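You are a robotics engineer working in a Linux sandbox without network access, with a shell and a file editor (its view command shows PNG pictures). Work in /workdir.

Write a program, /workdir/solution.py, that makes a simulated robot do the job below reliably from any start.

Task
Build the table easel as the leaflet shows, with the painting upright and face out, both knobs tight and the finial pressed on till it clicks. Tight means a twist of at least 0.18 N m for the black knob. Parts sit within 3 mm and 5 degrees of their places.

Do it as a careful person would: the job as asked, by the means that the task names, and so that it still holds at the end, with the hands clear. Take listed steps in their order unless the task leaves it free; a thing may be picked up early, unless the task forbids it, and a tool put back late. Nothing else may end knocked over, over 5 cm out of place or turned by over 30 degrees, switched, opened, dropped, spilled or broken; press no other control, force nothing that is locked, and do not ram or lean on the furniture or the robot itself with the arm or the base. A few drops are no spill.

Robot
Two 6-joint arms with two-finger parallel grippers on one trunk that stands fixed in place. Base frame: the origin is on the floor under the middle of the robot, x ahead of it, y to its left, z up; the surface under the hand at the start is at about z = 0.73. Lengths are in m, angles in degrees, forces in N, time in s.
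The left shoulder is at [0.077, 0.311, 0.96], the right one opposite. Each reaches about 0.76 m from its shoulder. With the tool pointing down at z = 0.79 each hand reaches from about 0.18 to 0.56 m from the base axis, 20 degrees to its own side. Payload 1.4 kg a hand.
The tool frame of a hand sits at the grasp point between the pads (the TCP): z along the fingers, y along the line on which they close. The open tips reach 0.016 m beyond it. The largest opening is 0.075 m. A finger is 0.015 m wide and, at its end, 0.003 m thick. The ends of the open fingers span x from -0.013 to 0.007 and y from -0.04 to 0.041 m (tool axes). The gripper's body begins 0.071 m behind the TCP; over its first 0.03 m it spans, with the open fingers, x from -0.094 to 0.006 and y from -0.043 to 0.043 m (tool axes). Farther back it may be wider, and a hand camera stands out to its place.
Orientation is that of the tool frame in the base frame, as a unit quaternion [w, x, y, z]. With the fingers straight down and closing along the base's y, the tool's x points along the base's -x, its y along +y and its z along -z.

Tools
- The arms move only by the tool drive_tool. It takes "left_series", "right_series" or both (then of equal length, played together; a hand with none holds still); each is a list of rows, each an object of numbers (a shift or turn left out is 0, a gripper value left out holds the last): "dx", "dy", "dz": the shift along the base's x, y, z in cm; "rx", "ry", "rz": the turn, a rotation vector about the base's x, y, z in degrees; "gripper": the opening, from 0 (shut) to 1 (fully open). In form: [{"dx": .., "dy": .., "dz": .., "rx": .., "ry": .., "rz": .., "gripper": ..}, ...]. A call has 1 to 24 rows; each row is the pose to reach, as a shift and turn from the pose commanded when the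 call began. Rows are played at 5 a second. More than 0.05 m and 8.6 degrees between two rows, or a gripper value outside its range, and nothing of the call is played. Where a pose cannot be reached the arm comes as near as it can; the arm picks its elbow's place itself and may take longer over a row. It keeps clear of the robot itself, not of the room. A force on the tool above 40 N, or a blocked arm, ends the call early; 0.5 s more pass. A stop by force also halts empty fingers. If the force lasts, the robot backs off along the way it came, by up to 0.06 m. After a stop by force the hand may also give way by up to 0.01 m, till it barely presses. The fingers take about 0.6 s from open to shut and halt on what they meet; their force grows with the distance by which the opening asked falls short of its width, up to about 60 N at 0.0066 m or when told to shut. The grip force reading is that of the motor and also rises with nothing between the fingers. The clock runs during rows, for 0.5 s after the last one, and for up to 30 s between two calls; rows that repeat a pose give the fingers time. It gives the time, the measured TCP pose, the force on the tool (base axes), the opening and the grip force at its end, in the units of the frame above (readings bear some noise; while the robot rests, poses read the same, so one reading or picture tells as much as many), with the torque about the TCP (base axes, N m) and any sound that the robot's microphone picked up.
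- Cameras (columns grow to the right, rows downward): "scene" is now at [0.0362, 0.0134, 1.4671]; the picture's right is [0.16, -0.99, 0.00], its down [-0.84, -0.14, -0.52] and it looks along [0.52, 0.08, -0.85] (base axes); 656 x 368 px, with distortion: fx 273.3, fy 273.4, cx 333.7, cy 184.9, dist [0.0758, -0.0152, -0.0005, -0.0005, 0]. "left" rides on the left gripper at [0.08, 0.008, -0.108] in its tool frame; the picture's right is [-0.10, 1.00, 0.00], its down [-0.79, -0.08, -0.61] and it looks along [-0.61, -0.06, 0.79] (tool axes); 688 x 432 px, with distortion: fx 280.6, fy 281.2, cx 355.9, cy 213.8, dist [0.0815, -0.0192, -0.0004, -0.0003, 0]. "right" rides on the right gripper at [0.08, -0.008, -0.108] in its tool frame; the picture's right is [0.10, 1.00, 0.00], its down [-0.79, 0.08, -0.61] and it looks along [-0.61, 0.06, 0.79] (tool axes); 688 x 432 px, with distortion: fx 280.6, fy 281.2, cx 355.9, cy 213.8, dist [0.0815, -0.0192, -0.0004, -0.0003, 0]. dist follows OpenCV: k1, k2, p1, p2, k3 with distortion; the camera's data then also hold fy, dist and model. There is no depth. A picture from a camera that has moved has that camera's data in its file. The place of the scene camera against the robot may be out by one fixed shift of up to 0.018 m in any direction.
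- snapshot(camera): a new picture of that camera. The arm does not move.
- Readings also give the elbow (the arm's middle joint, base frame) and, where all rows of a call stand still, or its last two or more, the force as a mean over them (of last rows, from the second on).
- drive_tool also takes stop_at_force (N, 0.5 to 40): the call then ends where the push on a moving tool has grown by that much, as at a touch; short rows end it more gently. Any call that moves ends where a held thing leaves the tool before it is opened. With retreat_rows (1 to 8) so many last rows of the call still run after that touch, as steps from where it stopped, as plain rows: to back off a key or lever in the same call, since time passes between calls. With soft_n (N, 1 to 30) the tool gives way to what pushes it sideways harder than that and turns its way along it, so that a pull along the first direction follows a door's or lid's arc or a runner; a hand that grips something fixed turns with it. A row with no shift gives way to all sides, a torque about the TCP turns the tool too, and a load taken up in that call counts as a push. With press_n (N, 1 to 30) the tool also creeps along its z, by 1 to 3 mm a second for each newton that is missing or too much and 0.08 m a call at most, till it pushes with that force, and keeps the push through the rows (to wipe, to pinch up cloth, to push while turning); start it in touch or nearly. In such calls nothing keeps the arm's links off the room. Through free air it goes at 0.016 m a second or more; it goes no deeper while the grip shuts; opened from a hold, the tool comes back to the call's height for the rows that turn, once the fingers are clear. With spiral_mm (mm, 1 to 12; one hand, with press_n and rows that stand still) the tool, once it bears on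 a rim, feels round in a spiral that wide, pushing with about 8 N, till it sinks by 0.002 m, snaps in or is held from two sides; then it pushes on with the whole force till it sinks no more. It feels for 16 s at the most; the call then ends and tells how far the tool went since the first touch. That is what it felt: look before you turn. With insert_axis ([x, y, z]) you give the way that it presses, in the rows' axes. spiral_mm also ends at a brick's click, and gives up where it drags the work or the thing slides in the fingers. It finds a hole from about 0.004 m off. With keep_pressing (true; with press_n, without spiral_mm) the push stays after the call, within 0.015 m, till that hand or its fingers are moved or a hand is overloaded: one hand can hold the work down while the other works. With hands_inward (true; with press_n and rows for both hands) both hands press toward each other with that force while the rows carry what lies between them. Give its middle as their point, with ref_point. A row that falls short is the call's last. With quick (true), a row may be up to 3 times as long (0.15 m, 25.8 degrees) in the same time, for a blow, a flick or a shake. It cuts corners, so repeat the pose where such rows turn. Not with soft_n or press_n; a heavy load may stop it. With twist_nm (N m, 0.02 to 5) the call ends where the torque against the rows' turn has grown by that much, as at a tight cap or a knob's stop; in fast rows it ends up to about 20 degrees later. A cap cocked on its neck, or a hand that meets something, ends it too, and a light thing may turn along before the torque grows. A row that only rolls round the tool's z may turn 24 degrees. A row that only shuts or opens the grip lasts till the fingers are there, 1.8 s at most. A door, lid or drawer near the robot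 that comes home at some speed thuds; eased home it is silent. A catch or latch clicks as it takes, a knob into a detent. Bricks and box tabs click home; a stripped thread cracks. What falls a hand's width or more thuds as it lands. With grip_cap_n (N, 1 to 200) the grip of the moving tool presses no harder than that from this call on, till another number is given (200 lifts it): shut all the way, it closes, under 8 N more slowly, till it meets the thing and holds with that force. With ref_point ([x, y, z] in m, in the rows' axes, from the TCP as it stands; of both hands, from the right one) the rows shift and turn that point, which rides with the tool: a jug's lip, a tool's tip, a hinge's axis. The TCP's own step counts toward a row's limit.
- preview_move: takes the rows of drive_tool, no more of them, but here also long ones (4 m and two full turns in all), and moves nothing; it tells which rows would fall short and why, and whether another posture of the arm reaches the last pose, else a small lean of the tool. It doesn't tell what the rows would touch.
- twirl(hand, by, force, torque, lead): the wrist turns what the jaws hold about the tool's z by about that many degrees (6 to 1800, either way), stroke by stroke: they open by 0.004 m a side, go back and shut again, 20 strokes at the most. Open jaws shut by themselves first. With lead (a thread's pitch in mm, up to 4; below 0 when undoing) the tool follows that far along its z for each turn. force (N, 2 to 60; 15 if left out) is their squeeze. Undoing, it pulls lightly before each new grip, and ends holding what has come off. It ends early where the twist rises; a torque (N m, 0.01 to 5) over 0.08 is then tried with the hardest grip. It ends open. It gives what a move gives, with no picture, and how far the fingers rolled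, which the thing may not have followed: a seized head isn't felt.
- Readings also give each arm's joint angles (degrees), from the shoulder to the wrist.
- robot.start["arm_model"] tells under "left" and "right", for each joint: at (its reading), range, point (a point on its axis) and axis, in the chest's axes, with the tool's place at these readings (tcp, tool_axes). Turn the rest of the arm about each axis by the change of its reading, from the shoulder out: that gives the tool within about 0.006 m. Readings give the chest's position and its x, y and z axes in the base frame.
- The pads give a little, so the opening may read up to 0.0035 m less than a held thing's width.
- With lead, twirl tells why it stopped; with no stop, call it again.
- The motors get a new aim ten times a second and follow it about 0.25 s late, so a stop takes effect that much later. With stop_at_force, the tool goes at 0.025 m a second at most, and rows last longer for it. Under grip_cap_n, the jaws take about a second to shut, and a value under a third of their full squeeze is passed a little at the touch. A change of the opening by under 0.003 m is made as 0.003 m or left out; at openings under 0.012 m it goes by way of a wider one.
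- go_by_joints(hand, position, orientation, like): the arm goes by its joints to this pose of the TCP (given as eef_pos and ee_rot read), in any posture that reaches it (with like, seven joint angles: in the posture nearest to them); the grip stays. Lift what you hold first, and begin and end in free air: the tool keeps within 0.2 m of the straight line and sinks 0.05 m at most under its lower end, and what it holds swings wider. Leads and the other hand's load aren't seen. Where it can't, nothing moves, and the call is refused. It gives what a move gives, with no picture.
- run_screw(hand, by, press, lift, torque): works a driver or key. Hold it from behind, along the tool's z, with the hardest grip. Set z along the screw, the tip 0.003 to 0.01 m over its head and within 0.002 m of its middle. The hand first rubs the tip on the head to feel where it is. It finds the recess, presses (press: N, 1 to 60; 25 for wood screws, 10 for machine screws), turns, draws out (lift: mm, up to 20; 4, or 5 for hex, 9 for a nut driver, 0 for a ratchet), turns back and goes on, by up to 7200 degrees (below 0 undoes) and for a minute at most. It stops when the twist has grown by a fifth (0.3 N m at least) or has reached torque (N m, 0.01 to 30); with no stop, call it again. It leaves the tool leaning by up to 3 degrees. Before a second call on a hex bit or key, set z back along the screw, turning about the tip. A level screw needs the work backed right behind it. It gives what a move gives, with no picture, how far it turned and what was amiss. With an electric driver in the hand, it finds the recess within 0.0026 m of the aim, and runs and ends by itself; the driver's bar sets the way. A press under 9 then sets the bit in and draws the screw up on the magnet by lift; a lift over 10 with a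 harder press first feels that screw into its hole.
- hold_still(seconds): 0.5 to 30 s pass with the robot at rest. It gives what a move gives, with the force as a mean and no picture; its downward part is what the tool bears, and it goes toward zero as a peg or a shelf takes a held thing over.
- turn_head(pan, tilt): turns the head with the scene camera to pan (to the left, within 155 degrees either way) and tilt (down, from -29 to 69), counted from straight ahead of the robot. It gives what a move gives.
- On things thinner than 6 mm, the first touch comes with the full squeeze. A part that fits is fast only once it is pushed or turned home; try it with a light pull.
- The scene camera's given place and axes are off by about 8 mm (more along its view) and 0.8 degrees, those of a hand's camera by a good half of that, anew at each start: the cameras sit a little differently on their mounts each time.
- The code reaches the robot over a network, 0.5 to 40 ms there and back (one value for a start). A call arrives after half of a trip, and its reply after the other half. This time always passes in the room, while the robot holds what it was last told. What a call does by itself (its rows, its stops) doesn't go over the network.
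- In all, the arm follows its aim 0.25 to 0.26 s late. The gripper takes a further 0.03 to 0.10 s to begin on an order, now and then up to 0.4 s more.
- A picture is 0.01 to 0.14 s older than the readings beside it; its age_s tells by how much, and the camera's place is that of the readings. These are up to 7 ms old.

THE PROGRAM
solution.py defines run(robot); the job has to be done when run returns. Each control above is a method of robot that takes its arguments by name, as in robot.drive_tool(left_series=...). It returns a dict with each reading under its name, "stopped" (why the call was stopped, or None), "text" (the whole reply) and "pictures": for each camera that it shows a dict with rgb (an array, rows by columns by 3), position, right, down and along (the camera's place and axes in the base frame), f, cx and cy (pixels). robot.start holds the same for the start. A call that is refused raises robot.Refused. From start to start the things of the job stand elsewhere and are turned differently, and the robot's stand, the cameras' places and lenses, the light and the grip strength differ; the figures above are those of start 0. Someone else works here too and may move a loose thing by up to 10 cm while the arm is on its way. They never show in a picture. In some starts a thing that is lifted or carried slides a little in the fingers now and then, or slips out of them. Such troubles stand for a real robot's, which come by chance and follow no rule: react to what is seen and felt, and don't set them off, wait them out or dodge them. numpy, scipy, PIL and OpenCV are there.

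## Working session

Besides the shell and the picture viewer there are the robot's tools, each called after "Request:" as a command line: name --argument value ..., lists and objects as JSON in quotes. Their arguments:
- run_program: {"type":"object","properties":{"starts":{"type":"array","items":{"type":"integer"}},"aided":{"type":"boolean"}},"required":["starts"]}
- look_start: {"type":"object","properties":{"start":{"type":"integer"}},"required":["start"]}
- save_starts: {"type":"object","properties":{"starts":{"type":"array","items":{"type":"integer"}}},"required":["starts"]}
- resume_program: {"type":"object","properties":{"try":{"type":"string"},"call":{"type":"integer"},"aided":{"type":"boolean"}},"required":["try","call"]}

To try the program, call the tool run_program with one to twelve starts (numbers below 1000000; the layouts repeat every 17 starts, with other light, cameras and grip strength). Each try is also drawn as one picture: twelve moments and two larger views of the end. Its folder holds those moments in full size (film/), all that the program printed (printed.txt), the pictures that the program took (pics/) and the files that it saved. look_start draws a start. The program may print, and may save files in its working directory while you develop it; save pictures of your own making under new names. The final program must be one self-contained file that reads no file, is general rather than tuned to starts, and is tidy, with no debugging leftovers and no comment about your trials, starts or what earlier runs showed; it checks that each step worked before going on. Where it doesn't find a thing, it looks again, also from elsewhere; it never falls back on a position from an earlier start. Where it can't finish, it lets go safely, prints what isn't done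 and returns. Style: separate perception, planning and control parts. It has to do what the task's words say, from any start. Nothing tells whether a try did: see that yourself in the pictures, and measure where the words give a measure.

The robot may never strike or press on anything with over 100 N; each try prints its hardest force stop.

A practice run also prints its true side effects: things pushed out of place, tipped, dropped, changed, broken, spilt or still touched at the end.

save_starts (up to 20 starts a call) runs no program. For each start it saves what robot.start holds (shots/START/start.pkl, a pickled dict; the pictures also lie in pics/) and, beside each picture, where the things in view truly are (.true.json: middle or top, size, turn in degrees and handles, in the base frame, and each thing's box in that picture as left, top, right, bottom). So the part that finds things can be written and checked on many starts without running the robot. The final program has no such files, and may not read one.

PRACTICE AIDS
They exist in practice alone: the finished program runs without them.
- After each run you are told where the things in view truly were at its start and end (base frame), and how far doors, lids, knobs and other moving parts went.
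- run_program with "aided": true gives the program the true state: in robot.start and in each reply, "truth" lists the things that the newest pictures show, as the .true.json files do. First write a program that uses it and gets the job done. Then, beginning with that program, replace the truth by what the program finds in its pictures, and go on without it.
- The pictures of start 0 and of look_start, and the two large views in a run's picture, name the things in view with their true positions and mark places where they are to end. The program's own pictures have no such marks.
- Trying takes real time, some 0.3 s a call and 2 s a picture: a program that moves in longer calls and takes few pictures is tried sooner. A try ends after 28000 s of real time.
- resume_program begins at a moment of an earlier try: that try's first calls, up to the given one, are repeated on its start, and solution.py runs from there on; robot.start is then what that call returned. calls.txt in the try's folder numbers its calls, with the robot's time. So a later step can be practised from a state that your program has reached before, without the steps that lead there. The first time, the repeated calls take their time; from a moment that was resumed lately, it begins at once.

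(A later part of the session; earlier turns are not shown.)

```bash
cd /workdir/dev; cat src/m_fitting.py
```

```text
# ======================================================================
# Control, part 4: fitting a held part into its place
# ======================================================================

HOVER = 6 * MM
# The pegs slope, and creep backward while the uprights are worked on. So they are set a little forward.
PEG_LEAD = 0.9 * MM


class Fitting:
    """One step of the leaflet, from the moment at which a hand holds the part the right way."""

    tap = 0.0

    def __init__(self, handling, step, thing, hand=None):
        self.handling, self.world, self.rig, self.planner = handling, handling.world, handling.rig, handling.planner
        self.step, self.thing, self.hand = step, thing, hand or thing.holder
        self.watcher = self.world.other(self.hand)
        self.base = self.world.one("base")
        self.hosts = [self.world.at(host) for host in step.hosts]
        self.marks, self.seen, self.open_grasp, self.aside = step.tips, set(), None, np.eye(4)

    @property
    def grasp(self):
        """The tool's pose in the part's axes, also while the fingers are open round it."""
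        return inverse(self.thing.local) if self.thing.holder else self.open_grasp

    def part_at(self, height):
        """Where the part belongs at that height over its place, as its hosts now stand."""
        poses = np.array([host.pose @ inverse(host.place.place) @ self.step.lifted(height) for host in self.hosts])
        if len(poses) == 1:
            return poses[0]
        ends = transform_each(poses, self.step.tips)
        return frame(poses[:, :3, 2].sum(0), ends[1] - ends[0], ends.mean(0)) @ shift(*-self.step.tips.mean(0))

    def tool_at(self, height, spin=0.0):
        return self.aside @ self.part_at(height) @ turn_z(spin) @ self.grasp

    @property
    def out(self):
        return unit(self.part_at(1.0)[:3, 3] - self.part_at(0.0)[:3, 3])

    @property
    def height(self):
        return np.max((apply(self.thing.pose, self.step.tips) - apply(self.part_at(0), self.step.tips)) @ self.out)

    @property
    def offsets(self):
        """How far each mark on the part is beside its way."""
        off = apply(self.thing.pose, self.marks) - apply(self.part_at(self.height), self.marks)
        return off - np.outer(off @ self.out, self.out)

    def report(self, tag):  # DEV
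        R = self.world.at(STEPS[0]).pose[:3, :3] @ EASEL[:3, :3]  # DEV
        note("  %s height %.1f off" % (tag, self.height * 1e3), (self.offsets @ R * 1e3).round(1).tolist(), "rot", (R.T @ self.thing.pose[:3, :3] @ step_between(self.part_at(0), self.thing.pose)[3:] / DEG).round(1), "sd %.2f" % (self.doubt_measure()(self.world.cov) * 1e3), "F", self.rig.reply[self.hand.name + "_wrist_force"], "base", (self.base.pose[:2, 3] * 1e3).round(), round(heading(self.base.pose) / DEG))  # DEV

    def doubt_measure(self):
        """A function that tells from a covariance how well the marks are known against the hosts."""
        slopes = np.concatenate([
            self.world.slope(self.thing, host, frame(self.out, (0.6, 0.7, 0.4), mark))[:3] * [[1], [1], [0.5]]
            for host, mark in zip(itertools.cycle(self.hosts), apply(self.thing.pose, self.marks))])
        return lambda covariance: math.sqrt(np.trace(slopes @ covariance @ slopes.T) / len(self.marks))

    def glance(self):
        """Looks with each camera that can tell something from where it is."""
        nodes, doubt = [self.thing] + self.hosts, self.doubt_measure()
        for hand in (self.hand, self.watcher):
            if doubt(View(self.world, hand.lens, hand.camera).promise(nodes)) < 0.85 * doubt(self.world.cov):
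                self.seen |= self.handling.look(hand, nodes)
        self.report("seen")  # DEV

    def sweep(self):
        """Some poses that the working hand goes through."""
        heights = np.linspace(0, self.step.travel + STAND_OFF, 2 + int(self.step.travel / 0.05))
        return [self.tool_at(0) @ shift(z=-BACK_OFF)] + [self.tool_at(height) for height in heights]

    def inspect(self, enough):
        """Takes the other hand round till its pictures show the part well enough against its hosts."""
        nodes, doubt = [self.thing] + self.hosts, self.doubt_measure()
        for _ in range(3):
            if doubt(self.world.cov) < enough:
                break
            postures = [] if self.grasp is None else self.hand.frames_for(np.array(self.sweep()))
            sweep = [pair for frames in postures if np.all(np.isfinite(frames)) for pair in arm_shapes(frames, self.hand.opening)]
            focus = apply(self.thing.pose, self.marks).mean(0)
            posture, left = self.planner.best_outlook(self.watcher, nodes, focus, doubt, self.planner.space(arm=self.hand, more=sweep))
            note("  outlook %.2f -> %.2f" % (doubt(self.world.cov) * 1e3, left * 1e3))  # DEV
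            if left > doubt(self.world.cov) or posture is self.watcher.q:
                break
            with contextlib.suppress(Stopped):
                self.handling.go(self.watcher, posture)
            self.seen |= self.handling.look(self.watcher, nodes)
            self.report("seen")  # DEV

    def push_of(self, force):
        """The force and torque at the tool that push the part along its way."""
        along = -self.hand.pose[:3, :3].T @ self.out * force
        return np.r_[along, np.cross(apply(inverse(self.grasp), self.step.tips).mean(0), along)]

    def move(self, height, speed=0.025, force=0.0, free=False):
        """Leads the part along its way. A slanted wrist gives way to one side under a push, unless it is told the force."""
        astray = not free and np.linalg.norm(self.offsets, axis=1).max() > 1.5 * MM and self.height < self.step.travel
        self.rig.line(self.hand, self.tool_at(height), speed, [self.tool_at(self.height + 0.5 * MM)] * int(astray),
                      push=self.push_of(force), free=free)
        self.report("move to %.1f:" % (height * 1e3))  # DEV

    def review(self, enough=math.inf):
        """Looks again after a touch: the part may sit otherwise in the fingers, and the base may have shifted."""
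        self.handling.shake(self.hand, 0.45, 0.7)
        self.world.loosen(self.base, on_a_level(self.base.pose, 0.3, 0.2))
        self.glance()
        self.inspect(enough)

    def approach(self):
        travel = self.step.travel
        self.handling.make_room(self.hand, self.sweep())
        self.handling.go(self.hand, self.hand.joints_to_reach(self.tool_at(travel + STAND_OFF)))
        self.move(travel + 2 * HOVER, free=True)
        self.glance()
        self.inspect(0.45 * MM)
        if self.seen.isdisjoint(self.hosts):
            raise Missing(self.base)
        if self.thing not in self.seen:
            raise Missing(self.thing)

    def enter(self, depth):
        """Taps till the part goes in; the later taps feel round in a spiral."""
        travel = self.step.travel
        for count in range(10):
            across = (frame(self.out, (0.6, 0.7, 0.4)) @ turn_z(count * 137 * DEG))[:3, 0]
            self.aside = shift(*across * np.clip(0.3 * (count - 1), 0, 1) * MM)
            self.move(travel + HOVER, free=True)
            for deeper in (0, 5 * MM, 10 * MM):
                self.move(travel - depth - deeper, force=self.tap)
                self.review()
                if self.height < travel - 0.6 * depth:
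                    self.aside = np.eye(4)
                    return
                self.inspect(0.6 * MM)
                if self.height > travel - 0.8 * MM or np.abs(self.offsets).max() > 2.5 * MM:
                    break
            self.move(travel + 2 * HOVER, free=True)
        raise Setback(f"the {self.step.name} does not go in")

    def work_in(self, force):
        """Rocks a part that binds about its tips, pushing it on a little; then eases off."""
        start = self.height
        pivot = frame(self.step.out, (0.6, 0.7, 0.4), apply(self.step.lifted(0), self.step.tips).mean(0))
        pivot = inverse(self.step.lifted(0)) @ pivot
        lean = min(2.5 * DEG, 2.5 * MM / np.linalg.norm(self.grasp[:3, 3] - pivot[:3, 3]))
        tools = [self.part_at(start - 3 * MM * t) @ pivot @ turn(lean * math.sin(math.pi * t) * (X * math.cos(a) + Y * math.sin(a)))
                 @ inverse(pivot) @ self.grasp for t, a in zip(np.linspace(0, 1, 20), np.arange(20) * 50 * DEG)]
        self.rig.follow(self.hand, self.hand.joints_to_reach(np.array(tools)), self.push_of(force), free=False)
        self.report("worked %d" % force)  # DEV
        self.move(self.height)

    def slide_home(self):
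        self.move(-2 * MM, 0.05)
        for force in (3, 5, 5, 8, 8, 12, 12, 16, 16, 0):
            self.review(1.0 * MM)
            if self.height < 1.2 * MM:
                return
            before = self.height
            self.work_in(force)
            if before - self.height > 2 * MM and self.height > 3 * MM:
                self.move(-2 * MM, 0.03)
        raise Setback(f"the {self.step.name} does not go home")

    def placed_at(self, height):
        """The pose in which the part would rest at that height."""
        return self.part_at(height) @ inverse(self.step.lifted(0)) @ self.step.place

    def leave_at(self, height, covariance):
        """From now on the part counts as a piece of the easel."""
        self.world.put(self.thing, self.placed_at(height), covariance, self.base, self.base)
        self.thing.place = self.step

    def let_go(self, height=0.0):
        """Opens the hand, and makes sure that the part stays."""
        self.leave_at(height, spread(1.5, 0.7))
        self.open_grasp = None
        self.handling.open_and_withdraw(self.hand, self.thing.width)
        self.seen = self.handling.look(self.hand, [self.thing]) | self.handling.look(self.watcher, [self.thing])
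        self.inspect(1.0 * MM)
        note("  placed", six(step_between(self.base.pose @ EASEL @ self.step.place, self.thing.pose)), self.world.misplacement(self.step) * 1e3)  # DEV
        if self.thing not in self.seen:
            self.find_on_its_way(max(height, 0.3 * self.step.travel))

    def find_on_its_way(self, highest):
        """Looks for a part that was let go anywhere from its place up to some height."""
        heights = np.arange(0, highest + 5 * MM, 6 * MM)
        doubt = spread_at(self.thing.pose, frame(self.out, (0.6, 0.7, 0.4), self.thing.middle), spread((1, 1, 3), 1.5))
        in_view = False
        for hand in (self.hand, self.watcher):
            view = View(self.world, self.rig.picture(hand.name), hand.camera)
            view.check([thing for thing in self.world.things if thing.root is self.base and thing is not self.thing])
            merits = view.merits_at(self.thing, [inverse(self.thing.pose) @ self.placed_at(height) for height in heights], doubt)
            note("  on its way", merits.round(2))  # DEV
            if merits.max() > 0.62:
                self.leave_at(heights[merits.argmax()], doubt)
                view.match([self.thing])
                return
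            in_view |= merits[0] > 0
        if in_view:
            raise Missing(self.thing)

    def break_off(self, setback):
        """After a setback, a part that is well in is left there, and one that is not is drawn clear."""
        if not self.thing.holder or np.abs(self.offsets).max() > 8 * MM or self.height > self.step.travel + STAND_OFF:
            return
        if isinstance(setback, Slipped) or self.height < self.step.travel - 5 * MM:
            self.let_go(max(self.height, 0.0))
            raise Setback(str(setback))
        self.rig.line(self.hand, shift(*self.out * (self.step.travel + STAND_OFF - self.height)) @ self.hand.pose, 0.03, free=False)

    def put_in(self):
        self.approach()
        self.enter(min(7 * MM, self.step.travel))

    def finish(self):
        self.slide_home()
        self.let_go()

    def run(self, is_in=False):
        self.handling.attempt = self.hand, self.tool_at(0)
        try:
            if not is_in:
                self.put_in()
            self.finish()
        except Setback as setback:
            self.break_off(setback)
            raise


class Pegging(Fitting):
    """A peg has no stop, so it is slid to its depth by eye. It pivots between the pads easily, and then it binds."""

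    tap = 0.5

    def __init__(self, *arguments):
        super().__init__(*arguments)
        self.marks = np.r_[self.step.tips, -0.7 * self.step.tips]

    def regrip(self):
        """Lets the peg find its own line in the hole, and takes it anew."""
        self.open_grasp = self.grasp
        self.leave_at(self.height, spread((0.8, 0.8, 1.0), 2.5))
        self.rig.grip(self.hand, self.thing.width + LEAVING_SLACK)
        self.glance()
        self.inspect(0.7 * MM)
        self.rig.line(self.hand, self.tool_at(self.height), 0.02, free=False)
        self.handling.close_on(self.hand, self.thing, self.grasp, self.thing.width)
        self.report("regripped")  # DEV

    def slide_home(self):
        stalls = 0
        for _ in range(14):
            before = self.height
            way = np.clip(PEG_LEAD - before, -10 * MM, 4 * MM)
            self.move(before + way, 0.015, force=-np.clip(way / (6 * MM), -1.0, 1.0))
            self.review(0.8 * MM)
            if abs(self.height - PEG_LEAD) < 0.9 * MM:
                return
            stalls = stalls + 1 if (self.height - before) / way < 0.35 else 0
            if stalls >= 2 and self.height < self.step.travel - 7 * MM:
                self.regrip()
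                stalls = 0
        raise Setback(f"the {self.step.name} does not come to its depth")

    def finish(self):
        self.slide_home()
        self.let_go(self.height)


def way_home(world, step):
    """The shift, in its own axes, that would bring a step's part to where it is wanted."""
    return -world.misplacement(step) - Z * PEG_LEAD * (step.kind.name == "peg")


class Nudging(Fitting):
    """Pushes a peg or the painting along to its place with the shut fingertips, bit by bit and by eye."""

    def __init__(self, handling, step, thing):
        way = thing.kind.slide * (thing.kind.slide @ way_home(handling.world, step))
        hand, touch = handling.planner.best_nudge(thing, way)
        super().__init__(handling, step, thing, hand)
        self.open_grasp, self.toward = touch, unit(way)

    @property
    def rest(self):
        return way_home(self.world, self.step) @ self.toward

    @property
    def advance(self):
        """How far the fingertips are beyond the end of the part as it is believed."""
        return ((inverse(self.thing.pose) @ self.hand.pose - self.grasp) @ FINGERTIP)[:3, 3] @ self.toward

    def tool_beyond(self, advance):
        return self.thing.pose @ shift(*advance * self.toward) @ self.grasp

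    def sweep(self):
        return [self.tool_beyond(-RUN_UP) @ shift(z=-BACK_OFF), self.tool_beyond(-RUN_UP), self.tool_beyond(self.rest)]

    def push_along(self):
        extra = -1.2 * MM
        for _ in range(7):
            before, rest = self.advance, self.rest
            if rest < 0.7 * MM:
                return
            self.rig.line(self.hand, self.tool_beyond(rest + extra), 0.01, free=False)
            pushed = max(self.advance - max(before, 0.0), 0.0)
            self.thing.local = self.thing.local @ shift(*pushed * self.toward)
            self.world.loosen(self.thing, spread(0.2 + 1.5 * self.thing.kind.slide, 0.3))
            self.review(0.45 * MM)
            note("  nudged: rest %.1f -> %.1f, advance %.1f -> %.1f, pushed %.1f" % (rest / MM, self.rest / MM, before / MM, self.advance / MM, pushed / MM))  # DEV
            extra = max(self.advance - 0.3 * MM, extra + 0.3 * MM) if rest - self.rest < 0.6 * MM else self.advance - 0.3 * MM
        raise Setback(f"the {self.step.name} does not slide")

    def run(self):
        self.handling.attempt = self.hand, self.tool_beyond(0.0)
        self.handling.make_room(self.hand, self.sweep())
        self.handling.go(self.hand, self.hand.joints_to_reach(self.sweep()[0]), 0.0)
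        try:
            for gap in (RUN_UP, 5 * MM):
                self.handling.look(self.hand, [self.thing])
                self.rig.line(self.hand, self.tool_beyond(-gap), 0.03, free=False)
            self.handling.look(self.hand, [self.thing])
            self.push_along()
        finally:
            entry, start, _ = self.sweep()
            self.rig.line(self.hand, entry, via=[start], free=False)


class Pressing(Fitting):
    """The finial is pushed on till it clicks."""

    def __init__(self, *arguments):
        super().__init__(*arguments)
        self.clicks_before = self.rig.clicks

    def put_in(self):
        self.approach()
        self.enter(4 * MM)

    def finish(self):
        for force in (3, 3, 8, 14, 19, 23, 27, 31, 35):
            height = self.height
            self.move(max(height - 5 * MM, -MM), 0.003, force)
            self.move(min(height, max(self.height, 0.0)))
            self.review()
            if self.rig.clicks > self.clicks_before:
                self.thing.fast = True
                return self.let_go()
        raise Setback("the finial does not click")


# ======================================================================
# Control, part 5: screwing the knobs on
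# ======================================================================

THREAD_PITCH = 1.0 * MM
SPIN_STEP = 7.5 * DEG


class Turning(Fitting):
    """Strokes about a stud's axis, along which the tool need not lie."""

    def spins(self):
        """The longest clockwise series of spins that the arm can go through."""
        spins = -np.arange(96) * SPIN_STEP
        postures = self.hand.joints_to_reach(np.array([self.tool_at(self.step.travel / 2, spin) for spin in spins]))
        good = joint_room(postures) > 7 * DEG
        if self.thing.holder:
            above = np.array([self.tool_at(self.step.travel + STAND_OFF, spin) for spin in spins])
            good &= joint_room(self.hand.joints_to_reach(above)) > 1.5 * DEG
        balls = arm_balls(self.hand.frames_at(postures[good]), hand_balls(self.thing.width + TAKING_SLACK))
        good[good] = self.planner.space(without=self.thing).clearance(balls) > 3 * MM
        runs = [list(run) for is_good, run in itertools.groupby(range(len(spins)), good.item) if is_good]
        if max(map(len, runs), default=0) < 5:
            raise Setback(f"the {self.hand.name} hand has no room to turn the {self.step.name}")
        return spins[max(runs, key=len)[:26]]

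    def sweep(self):
        return [self.tool_at(self.step.travel / 2, spin) for spin in self.spins()[::-3]] + super().sweep()

    def stroke(self, start, end, height, per_row=SPIN_STEP, **options):
        tools = [self.tool_at(height, start + t * (end - start)) for t in eased(abs(end - start) / per_row)]
        self.rig.follow(self.hand, self.hand.joints_to_reach(np.array(tools)), free=False, **options)
        note("  stroke %d" % ((end - start) / DEG), six(step_between(self.part_at(height) @ turn_z(end), self.hand.pose @ inverse(self.grasp))), "T %.2f" % self.torque, self.hand.opening)  # DEV

    @property
    def torque(self):
        """How hard the knob holds against the hand, with the arm's own friction."""
        return np.dot(self.rig.reply[f"{self.hand.name}_torque"], self.out)


class Threading(Turning):
    """Sets a knob on its stud and gives it a first stroke, so that it stays there."""

    def put_in(self):
        spins = self.spins()
        self.world.relabel(self.thing, turn_z(-spins[0]))
        self.approach()
        travel, end = self.step.travel, spins[-1] - spins[0]
        for _ in range(6):
            self.move(travel + HOVER, free=True)
            self.move(travel - 4 * MM, force=0.5)
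            self.review(0.5 * MM)
            if np.abs(self.offsets).max() < 2.5 * MM:
                self.stroke(0, end, travel - 3.5 * MM, 6 * DEG, push=self.push_of(1.0))
                self.review(0.5 * MM)
                if self.height < travel - 1.1 * MM and np.abs(self.offsets).max() < 1.5 * MM:
                    return
                self.stroke(end, 0, travel - 2 * MM)
            self.move(travel + 2 * HOVER, free=True)
        raise Setback(f"the {self.step.name} does not take the thread")

    def finish(self):
        self.let_go(self.height)


class Tightening(Turning):
    """Turns a knob that sits on its stud till it is tight."""

    TIGHT = 0.26

    def __init__(self, handling, step, thing):
        hand, grasp, _ = handling.planner.best_finisher(thing)
        super().__init__(handling, step, thing, hand)
        self.open_grasp, self.free_torques, self.turned = grasp, [0.17], 0.0

    @property
    def spin(self):
        return heading(inverse(self.part_at(0)) @ self.hand.pose @ inverse(self.grasp))

    @property
    def twist(self):
        """By how much the torque is over that of the knob's free turning."""
        return self.torque - np.median(self.free_torques)

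    def turn_on(self, start, end, per_row):
        """Turns the gripped knob; tells whether it met with resistance."""
        try:
            self.stroke(start, end, self.height - 0.5 * MM, per_row, opening=0.0, twist_nm=0.22)
            resisted = self.twist > self.TIGHT / 2
        except Stopped as stop:
            note("  ", stop, "T %.2f" % self.torque)  # DEV
            resisted = True
        if abs(self.hand.opening - self.thing.width) > 4 * MM:
            raise Setback(f"the fingers slid off the {self.step.name}")
        angle = (start - end) / 2 - wrap(self.spin - (start + end) / 2)
        self.turned += max(angle, 10 * DEG)
        self.free_torques += [] if resisted else [self.torque]
        self.thing.local = self.thing.local @ shift(z=-THREAD_PITCH * angle / (2 * math.pi))
        self.world.loosen(self.thing, spread((0.1, 0.1, 0.07), 0.1))
        return resisted

    def is_tight(self):
        """Turns on a little, slowly: the knob must hold against that."""
        start = self.spin
        for angle in (2.5, 4.5, 6.5, 9):
            self.stroke(self.spin, start - angle * DEG, self.height, 1.5 * DEG)
            if self.twist > self.TIGHT:
                return True
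        return False

    def screw_down(self, spins):
        """A tight knob takes the whole easel along, so near the seat the strokes are made slowly and in short pieces."""
        for count in itertools.count():
            self.stroke(spins.mean() + wrap(self.spin - spins.mean()), spins[0], self.height, opening=self.thing.width + TAKING_SLACK)
            if count % 3 == 0:
                self.review()
            piece, per_row = (65 * DEG, SPIN_STEP) if self.height > 2.8 * MM else (24 * DEG, 3.5 * DEG)
            for start, end in itertools.pairwise(np.linspace(spins[0], spins[-1], 1 + math.ceil(np.ptp(spins) / piece))):
                if self.turn_on(start, end, per_row) and self.is_tight():
                    return
            if self.turned > 9 * 2 * math.pi:
                raise Setback(f"the {self.step.name} does not come tight")

    def leave(self):
        """Lets go and looks: the easel may have turned about the stud."""
        self.handling.open_and_withdraw(self.hand, self.thing.width + 5 * MM)
        self.world.loosen(self.base, spread_at(self.base.pose, pose(None, self.thing.middle), spread((2, 2, 0), (0, 0, 3))))
        self.handling.look(self.hand, [self.thing])
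        self.review(0.4 * MM)

    def run(self):
        self.handling.attempt = self.hand, self.tool_at(0)
        spins = self.spins()
        entries = np.array([self.tool_at(self.height, spin) @ shift(z=-BACK_OFF) for spin in spins])
        entry = np.argmax(joint_room(self.hand.rough_joints(entries)))
        note("spins", spins[[0, -1]] / DEG, self.hand.name, "tilt", angle_between(self.grasp[:3, 2], -Z) / DEG, self.grasp[:3, 3] * 1e3)  # DEV
        self.handling.park(self.watcher)
        self.handling.go(self.hand, self.hand.joints_to_reach(entries[entry]), self.thing.width + TAKING_SLACK)
        self.glance()
        try:
            self.rig.line(self.hand, self.tool_at(self.height, spins[entry]))
            self.screw_down(spins)
        finally:
            self.leave()
        if self.height > 2.5 * MM:
            raise Setback(f"the {self.step.name} binds above its seat")
        self.thing.fast = True


FITTINGS = {"peg": Pegging, "knob": Threading, "finial": Pressing}
```

```bash
cd /workdir/dev; cat src/n_job.py src/l1_skills.py src/l2_scouting.py
```

```text
# ======================================================================
# Control, part 6: the whole job
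# ======================================================================

class Job:
    TRIES = 7
    # How far (mm) a part may seem to be off along its axes. Across a hole or a bar it has no room to be off at all.
    LIMITS = {"peg": (6, 6, 1.4), "painting": (2.0, 4.5, 2.5)}

    def __init__(self, robot):
        self.world = World()
        self.rig, self.planner = Rig(robot, self.world), SitePlanner(self.world)
        self.handling = Handling(self.world, self.rig, self.planner)
        self.scouting = Scouting(self.handling)
        self.base, self.site, self.last_places, self.done = self.world.one("base"), None, [], set()

    def is_home(self, step):
        if step.kind.name in ("knob", "finial"):
            return self.world.at(step).fast
        return np.all(np.abs(way_home(self.world, step)) / MM < self.LIMITS.get(step.kind.name, (6, 6, 2.3)))

    def stand_base(self, step):
        """Sets the base where the arms reach all of the easel."""
        if self.site is None:
            self.site = self.planner.site()
        off = step_between(self.site, self.base.pose)
        if self.base.holder or np.linalg.norm(off[:3]) > 8 * MM or np.linalg.norm(off[3:]) > 4 * DEG:
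            self.handling.put_down(self.base, self.handling.bring(self.base, resting(self.site, step.kind)))
        self.base.place = step

    def choose(self, spare, goal):
        for thing in spare:
            self.handling.examine(thing)
        return self.planner.easiest(spare, goal)[0] if len(spare) > 1 else spare[0]

    def look_at(self, step):
        """Looks anew at a part that sits in the easel."""
        thing = self.world.at(step)
        self.world.loosen(thing, thing.surprises)
        for hand in self.world.hands.values():
            with contextlib.suppress(Setback):
                Fitting(self.handling, step, thing, hand).inspect(0.45 * MM if step.kind.name == "peg" else 0.8 * MM)
        note("LOOK AT", step.name, self.world.misplacement(step) / MM)  # DEV

    def mend(self, step, fitting):
        """Pushes a part along if it has only slid, and else takes it anew."""
        thing, way = self.world.at(step), way_home(self.world, step)
        if self.is_home(step):
            return
        if abs(way @ step.kind.slide) > 0.6 * np.linalg.norm(way) and len(self.planner.failures) < 2:
            with contextlib.suppress(OutOfReach):
                return Nudging(self.handling, step, thing).run()
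        hand, tool, width = self.planner.best_finisher(thing)
        self.handling.seize(hand, thing, tool, width)
        fitting(self.handling, step, thing).run(is_in=True)

    def fit(self, step):
        """Fits a step's part, or sets right one that is in but not at its place."""
        thing, fitting = self.world.at(step), FITTINGS.get(step.kind.name, Fitting)
        if not thing:
            spare = [thing for thing in self.world.all(step.kind.name) if not thing.place]
            goal = goal_of(step, self.base.pose @ EASEL)
            thing = next((thing for thing in spare if thing.holder), None) or self.choose(spare, goal)
            self.world.relabel(thing, inverse(self.handling.bring(thing, goal)) @ goal.pose)
            checkpoint(self.rig, "holding " + step.name, site=self.site)  # DEV
            fitting(self.handling, step, thing).run()
        elif fitting is not Threading and not self.is_home(step):
            self.look_at(step)
            self.mend(step, fitting)
        if fitting is Threading and not thing.fast:
            checkpoint(self.rig, "threaded", site=self.site)  # DEV
            Tightening(self.handling, step, thing).run()
        if not self.is_home(step):
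            if np.linalg.norm(self.world.misplacement(step) * (1, 1, 0) * (1 - step.kind.slide)) > 15 * MM:
                self.world.put(thing, thing.pose, spread(1, 1), None, thing)
                thing.place = None
            raise Setback(f"the {step.name} is not at its place")

    def recover(self, setback):
        """Notes what has failed, and forgets a thing that is not where it was believed to be."""
        if self.handling.attempt and not isinstance(setback, Slipped):
            self.planner.failures.append(self.handling.attempt)
        self.handling.attempt = None
        thing = setback.thing if isinstance(setback, Missing) else None
        hand = thing and thing.holder
        if hand and not isinstance(setback, Slipped) and abs(hand.opening - thing.width) < 4.5 * MM:
            self.handling.shake(hand, 3, 5)
        elif thing is self.base or thing and thing.place not in self.done:
            self.last_places = [thing.middle]
            if hand:
                self.world.forget(thing)
                self.handling.open_and_withdraw(hand, thing.width)
            self.scouting.park_hands()
            self.world.forget(thing)
            thing.place = thing.place if thing is self.base else None

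    def work_at(self, step):
        """Does a step, if need be in several tries."""
        setback, self.planner.failures = None, []
        for _ in range(self.TRIES):
            note("STEP", step.name)  # DEV
            try:
                if setback:
                    self.recover(setback)
                self.scouting.catch_up(self.last_places)
                (self.fit if step.hosts else self.stand_base)(step)
                self.done.add(step)
                checkpoint(self.rig, step.name, site=self.site)  # DEV
                return
            except Setback as trouble:
                setback = trouble
                print(f"{step.name}: {setback}")
                note("SETBACK", setback)  # DEV
        if not (self.world.at(step) and self.base.known):
            raise setback

    def look_back(self, step):
        """Looks again at a part that only friction keeps at its place, and sets it right if it has crept."""
        self.look_at(step)
        if not self.is_home(step):
            self.work_at(step)
            if np.linalg.norm(self.world.misplacement(step)) > 3 * MM:
                self.done.discard(step)

    def build(self):
        for step in STEPS:
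            if step in self.done or STEPS.index(step) >= UPTO: continue  # DEV
            self.work_at(step)
            if step.name in ("right collar", "left knob", "right knob", "finial"):
                for earlier in STEPS:
                    if earlier.kind.name == "peg" or earlier.kind.name == "painting" and step is STEPS[-1]:
                        self.look_back(earlier)

    def let_go(self):
        """Puts down whatever a hand still holds, and takes both hands clear."""
        for thing in self.world.things:
            if thing.holder:
                space = self.planner.space(without=thing)
                route = self.planner.by_table(thing.kind, self.planner.takers(thing, space), {}, space)
                if route:
                    self.handling.put_down(thing, route.pose)
        self.scouting.park_hands()

    def run(self):
        for stage in (self.build, self.let_go):
            try:
                stage()
            except Exception as trouble:
                traceback.print_exc(file=__import__("sys").stdout) if not isinstance(trouble, Setback) else None  # DEV
                print(f"Giving up: {trouble}")
        undone = [step.name for step in STEPS if step not in self.done]
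        print("Not done: " + ", ".join(undone) if undone else "The easel is built.")


def run(robot):
    Job(robot).run()
# ======================================================================
# Control, part 2: looking, taking, passing and putting down
# ======================================================================

class Handling:
    def __init__(self, world, rig, planner):
        self.world, self.rig, self.planner = world, rig, planner
        self.attempt, self.in_view = None, set()

    def make_room(self, hand, tools):
        """Takes the other arm away if it is too near to some poses of this one's tool."""
        other = self.world.other(hand)
        if not self.world.held_by(other) and self.planner.in_the_way(hand, tools):
            self.park(other)

    def go(self, hand, posture, opening=None):
        """Takes a hand to a posture; the other arm makes room if it has to."""
        other = self.world.other(hand)
        self.make_room(hand, hand.frames_at(posture)[6:])
        path = self.planner.path(hand, posture)
        if path is None and not self.world.held_by(other):
            self.park(other)
            path = self.planner.path(hand, posture)
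        if path is None:
            raise Setback(f"the {hand.name} arm has no free way")
        self.rig.travel(hand, path, opening)
        self.shake(hand)

    def park(self, hand):
        """Takes a hand out of the way, after the other one if that blocks it."""
        for mover in (hand, self.world.other(hand), hand):
            if np.abs(hand.q - PARKED).max() < 5 * DEG:
                return
            path = self.planner.path(mover, PARKED)
            if path is not None:
                self.rig.travel(mover, path)
                self.shake(mover)

    def shake(self, hand, shift_mm=0.3, turn_deg=0.5):
        """What a hand holds may have shifted a little in its fingers."""
        thing = self.world.held_by(hand)
        if thing:
            self.world.loosen(thing, thing.slipping(shift_mm, turn_deg))

    def close_on(self, hand, thing, tool, width):
        """Grips a part that lies between the fingers, which centre it and square it up."""
        off = step_between(hand.pose, thing.pose @ tool) * (1, 0, 1, 0, 1, 0)
        self.rig.grip(hand, max(0.0, width - thing.kind.squeeze))
        note("  grip", hand.opening, width, self.rig.reply[hand.name + "_finger_force"])  # DEV
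        if not -4.5 * MM < hand.opening - width < 2.5 * MM:
            self.open_and_withdraw(hand, width + 5 * MM)
            raise Missing(thing)
        self.world.put(thing, hand.pose @ nudge(off) @ inverse(tool), np.zeros((6, 6)), hand, hand)
        self.shake(hand, 0.9, 1.6)
        thing.place, thing.width, thing.fast, hand.load = None, width, False, thing.kind.mass

    def stir(self, thing):
        """Whatever lies near a part that is taken or put down may shift a little."""
        for other in self.world.things:
            if other.known and other.parent is None and np.linalg.norm(other.middle - thing.middle) < other.shape.radius + thing.shape.radius:
                self.world.loosen(other, 0.3 ** 2 * other.surprises)

    def observe(self, hand, wanted=()):
        """Updates the belief from a new picture of a hand's camera; gives the view and the merit of each thing in it."""
        view = View(self.world, self.rig.picture(hand.name), hand.camera)
        TRACE.append(("look", hand.name, dump(self.world), [self.world.things.index(t) for t in wanted], self.rig.robot.count))  # DEV
        before = [inverse(view.pose) @ t.pose for t in wanted]  # DEV
        if self.world.doubt(hand.camera, hand)[1, 1] > (0.4 * MM) ** 2:
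            view.match_fingers()
        found = view.check([thing for thing in self.world.things if thing in wanted
                            or thing.known and np.linalg.norm(thing.middle - view.pose[:3, 3]) < 0.4 + thing.shape.radius])
        note("  look", hand.name, "#%d" % self.rig.robot.count, len(found), "bad:", [t.kind.name for t in found if not found[t]], [(t.kind.name, found.get(t) and round(float(found[t]), 2), six(step_between(b, inverse(view.pose) @ t.pose))) for t, b in zip(wanted, before)])  # DEV
        return view, found

    def look(self, hand, wanted=()):
        """Gives those of the wanted things that a new picture shows where they are believed to be."""
        view, found = self.observe(hand, wanted)
        for thing in found:
            is_due = found[thing] if thing.kind.name == "painting" else thing in wanted and not thing.parent
            if is_due and len(thing.other_ways) and view.turn_right_way_round(thing) and thing in wanted:
                self.attempt = None
                raise Setback(f"the {thing.kind.name} is another way round than it seemed")
        self.in_view = set(found)
        return {thing for thing in wanted if found.get(thing)}

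    def examine(self, thing):
        """Looks at a loose part from where its telling details show, till it is clear which way round it lies."""
        for _ in range(3):
            outlook = len(thing.other_ways) and self.planner.best_close_look(thing)
            if not outlook:
                return
            self.go(*outlook)
            self.world.loosen(thing, on_a_level(thing.pose, 0.7, 0.5, 0.3, 0.5))
            view, found = self.observe(outlook[0], [thing])
            note("  examine", thing.kind.name, "%.1f" % view.telling(thing))  # DEV
            if not (view.turn_right_way_round(thing) or found.get(thing)):
                raise Missing(thing)

    def reach(self, hand, goal):
        """Takes the tool along its own axis to a pose; backs off and comes again if it lands too far off."""
        aim = goal
        for tolerance in (1.5 * MM, 2 * MM, 2.5 * MM, math.inf):
            self.rig.line(hand, aim, 0.04)
            miss = step_between(goal, hand.pose)[:3]
            note("  reach", six(step_between(goal, hand.pose)))  # DEV
            if np.linalg.norm(miss * (1, 0.6, 1)) < tolerance:
                break
            aim = aim @ shift(*np.clip(-0.4 * miss, -MM, MM))
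            self.rig.line(hand, goal @ shift(z=min(miss[2], 0) - 16 * MM))
            if miss[2] < -6 * MM:
                raise Stopped(f"the {hand.name} hand has met something")

    def seize(self, hand, thing, tool, width):
        """Brings the fingers round a part, looking twice on the way, and shuts them."""
        self.attempt = hand, thing.pose @ tool
        self.go(hand, hand.joints_to_reach(thing.pose @ tool @ shift(z=-BACK_OFF)), self.planner.opening_round(hand, thing, tool, width))
        for back in (BACK_OFF, 0.6 * BACK_OFF):
            if not thing.parent:
                self.world.loosen(thing, on_a_level(thing.pose, 0.7, 0.5, 0.3, 0.5))
            if not self.look(hand, [thing]) and (thing in self.in_view or not thing.place):
                raise Setback(f"the {thing.place.name} is not seen clearly") if thing.place else Missing(thing)
            self.rig.line(hand, thing.pose @ tool @ shift(z=0.4 * BACK_OFF - back))
        self.reach(hand, thing.pose @ tool)
        self.close_on(hand, thing, tool, width)

    def take(self, hand, thing, grasp):
        """Takes a part from where it rests, or from the other hand."""
        giver, held_before = thing.holder, thing.width
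        self.seize(hand, thing, grasp.tool[0], grasp.width[0])
        if giver:
            self.open_and_withdraw(giver, held_before)
        else:
            self.stir(thing)
            self.rig.line(hand, shift(*resting(thing.pose, thing.kind).clear) @ hand.pose)
        self.look(hand, [thing])

    def open_and_withdraw(self, hand, width):
        self.rig.grip(hand, width + LEAVING_SLACK)
        hand.load = 0.0
        self.rig.line(hand, self.planner.way_out(hand, BACK_OFF))
        if self.planner.clearance(hand, hand.q, self.planner.space()) < 5 * MM:
            self.rig.line(hand, self.planner.way_out(hand, BACK_OFF / 2))

    def pass_over(self, thing, route):
        giver = thing.holder
        self.go(giver, giver.joints_to_reach(route.pose @ inverse(thing.local)))
        self.look(giver, [thing])
        self.take(self.world.other(giver), thing, route.next_grasp)

    def put_down(self, thing, spot):
        hand = thing.holder
        self.attempt = hand, spot @ inverse(thing.local)
        self.make_room(hand, [spot @ inverse(thing.local)])
        self.go(hand, hand.joints_to_reach(shift(z=0.03) @ spot @ inverse(thing.local)))
        self.look(hand, [thing])
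        self.rig.line(hand, shift(z=8 * MM) @ spot @ inverse(thing.local))
        self.rig.line(hand, shift(z=-2.5 * MM) @ spot @ inverse(thing.local), 0.02, free=False)
        off = step_between(pose(None, thing.middle), pose(None, thing.middle) @ pose(thing.pose[:3, :3] @ spot[:3, :3].T))
        x, y, _ = thing.middle - apply(spot, thing.shape.middle)
        T = shift(x, y) @ spot @ turn(spot[2, :3] * off[5])
        note("  put down", six(step_between(T, thing.pose)))  # DEV
        self.stir(thing)
        self.world.put(thing, T, on_a_level(T, 2, 2, 0.5, 0.3))
        self.open_and_withdraw(hand, thing.width)
        if not self.look(hand, [thing]):
            raise Missing(thing)

    def shove(self, hand, thing, start, end):
        """Pushes or drags a part with the shut fingertips; afterward it has to be found anew."""
        self.attempt, tip = (hand, start), (start @ FINGERTIP)[:3, 3]
        spot = apply(inverse(thing.pose), tip)
        self.park(self.world.other(hand))
        self.go(hand, hand.joints_to_reach(shift(z=0.03) @ start), FULL_OPENING)
        self.world.loosen(thing, on_a_level(thing.pose, 0.7, 0.5, 0.3, 0.5))
        if not self.look(hand, [thing]):
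            raise Missing(thing)
        start, end = shift(*apply(thing.pose, spot) - tip) @ np.array([start, end])
        self.rig.line(hand, shift(z=0.018) @ start, opening=0.0)
        self.rig.line(hand, start, 0.03, free=False)
        self.rig.line(hand, end, 0.03, free=False)
        self.rig.line(hand, shift(z=0.03) @ blend(start, end, 0.85), via=[blend(start, end, 0.85)], free=False)
        self.rig.grip(hand, FULL_OPENING / 2)
        self.stir(thing)
        self.attempt = None
        raise Missing(thing, "had to be pushed within reach")

    def bring(self, thing, goal):
        """Gets the part into a hand that can put it at the goal; gives the look-alike pose that it will have there."""
        for _ in range(7):
            _, route = self.planner.easiest([thing], goal)
            note(" route", thing.kind.name, "%.1f" % route.cost, route.hand.name, route.then, *([(route.grasp.tool[0, :3, 3] * 1e3).round(), route.grasp.tool[0, :3, 2].round(2), route.grasp.tool[0, :3, 1].round(2)] if route.grasp else []), route.pose[..., :3, 3].round(3).tolist())  # DEV
            if route.then == "shove":
                self.shove(route.hand, thing, *route.pose)
            elif not thing.holder:
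                self.park(self.world.other(route.hand))
                self.take(route.hand, thing, route.grasp)
            elif route.then == "other hand":
                self.pass_over(thing, route)
            elif route.then == "table":
                self.put_down(thing, route.pose)
            else:
                return route.pose
        raise Setback(f"no way was found to hold the {thing.kind.name} right")
# ======================================================================
# Control, part 3: looking round for things
# ======================================================================

HEAD_POSES = ((0, 58), (18, 52), (-18, 52), (0, 66))


def points_around(places, radius):
    """A grid of points just over the table, within a radius of any of the places."""
    step = min(radius / 3, 0.035)
    grid = np.stack(np.meshgrid(*(np.arange(low, high, step) for low, high in WORK_AREA.T), TABLE_Z + 0.02), -1).reshape(-1, 3)
    near = np.linalg.norm(grid[:, None, :2] - np.array(places)[:, :2], axis=2).min(1) < radius
    return grid[near & (grid[:, 0] > 0.2) & (grid[:, 0] < 0.7)]


class Scouting:
    def __init__(self, handling):
        self.handling, self.world, self.rig, self.planner = handling, handling.world, handling.rig, handling.planner
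        self.finder, self.head_pose, self.surveyed = Finder(self.world), None, False
        self.head_poses, self.blank = collections.deque(HEAD_POSES), (self.world.values(), self.world.cov.copy())

    @property
    def unknown(self):
        return [thing for thing in self.world.things if not thing.known]

    def head_view(self, head_pose):
        turned, self.head_pose = head_pose != self.head_pose, head_pose
        if turned:
            self.rig.turn_head(*head_pose)
        picture = self.rig.picture("scene")
        if turned:
            self.world.put(self.world.head, picture.stated_pose, spread((10, 10, 13), 0.6))
        return View(self.world, picture, self.world.head)

    def find_flat_things(self):
        """Finds the base, the tray and the board with the head's camera."""
        flat = [thing for thing in self.world.things if thing.kind.lies_flat]
        for head_pose in self.head_poses:
            view = self.head_view(head_pose)
            self.finder.find_flat_things(view)
            if all(thing.known for thing in flat):
                return
        raise Setback(f"the {self.unknown[0].kind.name} was not found")

    def look_over(self, points, most):
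        """Takes pictures of some points with each free hand, as long as they add enough. Forgets loose parts that are gone."""
        merits = collections.defaultdict(list)
        for hand in self.world.hands.values():
            for _ in range(most if len(points) and not self.world.held_by(hand) else 0):
                posture, gain = self.planner.best_overview(hand, points, self.finder.shots)
                note("  overview", hand.name, "%.3f" % (gain / len(points)))  # DEV
                if gain < 0.04 * len(points):
                    break
                self.handling.go(hand, posture)
                view, found = self.handling.observe(hand)
                self.finder.keep(view, found)
                for thing in found:
                    merits[thing].append(found[thing])
            self.handling.park(hand)
        for thing in merits:
            if len(merits[thing]) >= 2 and not (any(merits[thing]) or thing.parent or thing.kind.lies_flat):
                self.world.forget(thing)

    def find_parts(self, points):
        """Looks for the missing parts at these points first, then where they seem to be, then everywhere."""
        everywhere = points_around([self.world.origin.pose[:3, 3]], 1.0)
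        for count in range(7):
            if not self.unknown:
                return
            self.look_over(points, 3 if count else 5)
            if count == 4:
                self.finder.start_over()
            places = self.finder.find_parts(0.56 if count else 0.62, 0.02 * min(count, 2))
            points = points_around(places, 0.04) if places and count != 2 else everywhere
        if self.unknown:
            self.head_poses.rotate(-1)
            raise Setback(f"the {self.unknown[0].kind.name} was not found")

    def park_hands(self):
        for hand in self.world.hands.values():
            self.handling.park(hand)

    def survey(self):
        """Finds all the things of the job, and maps whatever else stands about."""
        self.world.restore(self.blank[0])
        self.world.cov, self.world.clutter, self.head_pose = self.blank[1].copy(), Clutter(Clutter.limits()), None
        self.park_hands()
        self.find_flat_things()
        self.world.clutter = Clutter.seen_in(self.finder.shots, self.world.things).raised()
        self.find_parts(points_around([self.world.one(name).middle for name in ("tray", "board")], 0.25))
        self.world.clutter = Clutter.seen_in(self.finder.shots, self.world.things)
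        self.finder.shots, self.surveyed = [], True
        checkpoint(self.rig, "surveyed")  # DEV

    def find_again(self, places):
        """Finds the things that were forgotten, beginning round some places. Meanwhile the hands keep well over the table."""
        clutter, self.world.clutter = self.world.clutter, self.world.clutter.raised()
        try:
            self.find_flat_things()
            self.find_parts(points_around(places, 0.11))
        finally:
            self.world.clutter, self.finder.shots = clutter, []

    def check_base(self):
        """Looks with the head's camera whether the base still stands where it is believed."""
        view, base = self.head_view(self.head_pose or HEAD_POSES[0]), self.world.one("base")
        TRACE.append(("head", dump(self.world), self.rig.robot.count))  # DEV
        note("  head #%d" % self.rig.robot.count, view.amounts([base])[base].round(), view.merits_at(base, [np.eye(4)], base.surprises))  # DEV
        if not base.holder and view.amounts([base])[base] > 10 and view.merits_at(base, [np.eye(4)], base.surprises)[0] < 0.5:
            raise Missing(base)

    def catch_up(self, places):
        """Makes sure that all things are known; those that were lost were last at these places."""
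        if not self.surveyed:
            self.survey()
        elif self.unknown:
            self.find_again(places)
        else:
            self.check_base()
```

```bash
cd /workdir/dev; cat src/k_rig.py; ls ../runs | tail -12
```

```text
# ======================================================================
# Control, part 1: moving the soft arms, and keeping the belief up to date
# ======================================================================

FRICTION = np.array([0.3, 0.3, 0.45, 0.75, 0.75, 0.78]) * DEG
FRICTION_PER_NM = np.array([0, 0.125, 0.11, 0.3, 0.8, 0]) * DEG
DROOP = np.array([-0.05, 0.2, -0.3, 0.1, 0, -0.1]) * DEG
ROWS_PER_CALL = 24
ROW_SHIFT, ROW_TURN = 0.047, 8.2 * DEG


def eased(rows):
    """Fractions of a way that takes that many rows at full speed, with a soft start and stop."""
    k = np.arange(max(2, math.ceil(rows + 2.1)))
    speed = np.minimum(np.minimum(k + 0.6, k[::-1] + 0.4), 2.5)
    return np.cumsum(speed) / speed.sum()


def rows_between(tools, shift_per_row, turn_per_row):
    """How many rows each step along a series of poses takes."""
    steps = inverse(tools[:-1]) @ tools[1:]
    return np.maximum(np.linalg.norm(steps[:, :3, 3], axis=1) / shift_per_row,
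                      Rotation.from_matrix(steps[:, :3, :3]).magnitude() / turn_per_row)


def directions(start, postures):
    """For each posture of a series, which way (-1 to 1) each joint is going."""
    way, ways = np.zeros(6), []
    for step in np.diff(np.r_[[start], postures], axis=0):
        way = np.clip(way + step / (0.15 * DEG), -1, 1)
        ways.append(way)
    return np.array(ways)


class Rig:
    """Sends the robot's calls. Each command leads its joint by the friction, which is learnt on the way."""

    def __init__(self, robot, world):
        self.robot, self.world = robot, world
        self.trim = {hand: np.zeros((2, 6)) for hand in world.hands.values()}
        self.clicks = 0
        self.take_in(robot.start)
        for name, hand in world.hands.items():
            hand.lens = Lens(robot.start["pictures"][name])
        self.aim = {hand: hand.q for hand in world.hands.values()}
        self.adrift = set()

    def take_in(self, reply):
        for name, hand in self.world.hands.items():
            q = joints_for(name, from_quaternion(reply[f"{name}_ee_rot"], reply[f"{name}_eef_pos"]))
            moved = np.zeros(6) if hand.q is None else q - hand.q
            self.world.arm_moved(hand, q, np.clip(hand.came_from + moved / (0.12 * DEG), -1, 1))
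            hand.opening = reply[f"{name}_grip_width"]
        self.reply = reply
        self.clicks += bool(re.search("heard.*(snap|click)", reply["text"]))

    def lead(self, hand, postures, ways):
        torques = gravity_torques(hand.name, postures, hand.load)
        sag = (torques - gravity_torques(hand.name, postures)) / STIFFNESS
        up, down = self.trim[hand]
        return ways * (FRICTION + FRICTION_PER_NM * np.abs(torques) + (up - down) / 2) + DROOP + (up + down) / 2 - sag

    def send(self, hand, aims, opening=None, **options):
        """Plays a series of joint commands, in as many rows and calls as it takes."""
        aims = np.r_[[self.aim[hand]], np.clip(aims, JOINT_LOW + 0.1 * DEG, JOINT_HIGH - 0.1 * DEG)]
        counts = rows_between(tool_at(hand.name, aims), ROW_SHIFT, ROW_TURN).astype(int) + 1
        aims = np.concatenate([np.linspace(a, b, n + 1)[1:] for a, b, n in zip(aims, aims[1:], counts)])
        for part in np.array_split(aims, math.ceil(len(aims) / ROWS_PER_CALL)):
            start, tools = tool_at(hand.name, self.aim[hand]), tool_at(hand.name, part)
            turns = Rotation.from_matrix(tools[:, :3, :3] @ start[:3, :3].T).as_rotvec(degrees=True)
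            rows = [dict(zip(("dx", "dy", "dz", "rx", "ry", "rz"), row))
                    for row in np.c_[(tools[:, :3, 3] - start[:3, 3]) * 100, turns].tolist()]
            if opening is not None:
                rows[0]["gripper"] = float(np.clip(opening / FULL_OPENING, 0, 1))
            self.aim[hand] = part[-1]
            self.play(hand, rows, **options)

    def play(self, hand, rows, **options):
        try:
            self.take_in(self.robot.drive_tool(**{f"{hand.name}_series": rows}, **options))
            stop, short = self.reply["stopped"], re.search("out of reach.*", self.reply["text"])
        except self.robot.Refused as refusal:
            stop, short = str(refusal), None
        if stop or short:
            note("  STOP", hand.name, stop, short and short[0][40:], hand.q / DEG, self.aim[hand] / DEG)  # DEV
        for arm in self.aim:
            if stop or (short and arm is hand):
                self.resync(arm)
        held = self.world.held_by(hand)
        if held and "left the tool" in (stop or ""):
            raise Slipped(held)
        if stop or (short and len(rows) > 1):
            raise Stopped(f"the {hand.name} arm was stopped: {stop or short[0]}")

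    def follow(self, hand, postures, push=None, free=True, **options):
        """Goes through the postures; `push` is a force and a torque (tool axes) to bear on something meanwhile."""
        if not np.all(np.isfinite(postures)):
            raise Setback(f"the {hand.name} arm cannot reach that far")
        if hand in self.adrift:
            self.resync(hand)
        play, start = hand.local[3], hand.q
        ways = directions(start + hand.came_from * play, postures)
        came_from = np.where(np.abs(ways) > 0.9, ways, hand.came_from)
        postures = postures - came_from * play
        postures, ways = np.r_[[start], postures, postures[-1:]], np.r_[0.7 * ways[1:2], ways, ways[-1:]]
        aims = postures + self.lead(hand, postures, ways)
        if push is not None:
            aims += np.outer(np.minimum(np.arange(len(aims)) / 3, 1), jacobian(hand.name, postures[-1]).T @ push / STIFFNESS)
        self.send(hand, aims, **options)
        moved = (np.abs(hand.q - start) > 0.25 * DEG) & (np.abs(ways[-1]) > 0.9)
        hand.came_from = np.where(moved, ways[-1], hand.came_from)
        miss = postures[-1] - hand.q
        TRACE.append(("move", hand.name, start, postures, aims, hand.q, free, self.reply))  # DEV
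        if free and rows_between(tool_at(hand.name, np.array([postures[-1], hand.q])), 14 * MM, 3.5 * DEG)[0] > 1:
            self.resync(hand)
            passed = np.linalg.norm((postures - hand.q) * JOINT_REACH, axis=1).argmin()
            self.follow(hand, postures[passed::-1][:5], free=False)
            raise Stopped(f"the {hand.name} arm did not get where it was sent")
        if free:
            lesson = 0.35 * np.clip(miss, -0.7 * DEG, 0.7 * DEG) * np.array([ways[-1] > 0.9, ways[-1] < -0.9])
            self.trim[hand] = np.clip(self.trim[hand] + lesson, -0.8 * DEG, 0.8 * DEG)

    def travel(self, hand, path, opening=None):
        """Goes straight from posture to posture."""
        postures = []
        for a, b in zip(np.r_[[hand.q], path], path):
            fine = np.linspace(a, b, 21)
            rows = np.r_[0, np.cumsum(np.maximum(rows_between(tool_at(hand.name, fine), 0.04, 7 * DEG), np.abs(b - a).max() / (180 * DEG)))]
            postures += [a + t * (b - a) for t in np.interp(eased(rows[-1]) * rows[-1], rows, np.linspace(0, 1, 21))]
        self.follow(hand, np.array(postures), opening=opening)

    def line(self, hand, goal, speed=0.05, via=(), **options):
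        """Takes the tool straight to a pose, maybe by way of others."""
        corners, tools = [hand.pose, *via, goal], []
        for a, b, rows in zip(corners, corners[1:], rows_between(np.array(corners), speed / 5, 4 * DEG)):
            tools += [blend(a, b, t) for t in eased(rows)]
        self.follow(hand, hand.joints_to_reach(np.array(tools)), **options)

    def resync(self, hand):
        """Makes the present pose the commanded one, which is not known after a call that ended early."""
        T = tool_at(hand.name, hand.q)
        x, y, z, w = Rotation.from_matrix(T[:3, :3]).as_quat()
        self.aim[hand] = hand.q
        try:
            self.take_in(self.robot.go_by_joints(hand=hand.name, position=T[:3, 3].tolist(), orientation=[w, x, y, z],
                                                 like=list(self.reply[f"{hand.name}_joint angles"])))
            self.adrift.discard(hand)
        except self.robot.Refused as refusal:
            note("  NO RESYNC", refusal)  # DEV
            self.adrift.add(hand)

    def grip(self, hand, opening):
        self.send(hand, [self.aim[hand]], opening)

    def picture(self, name):
        return Picture(self.robot.snapshot(camera=name)["pictures"][name])

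    def turn_head(self, pan, tilt):
        self.take_in(self.robot.turn_head(pan=pan, tilt=tilt))
027_start33
028_start20
029_start20
030_start20
031_start28
031_start37
031_start39
031_start42
032_start28
032_start37
032_start42
032_start44
```

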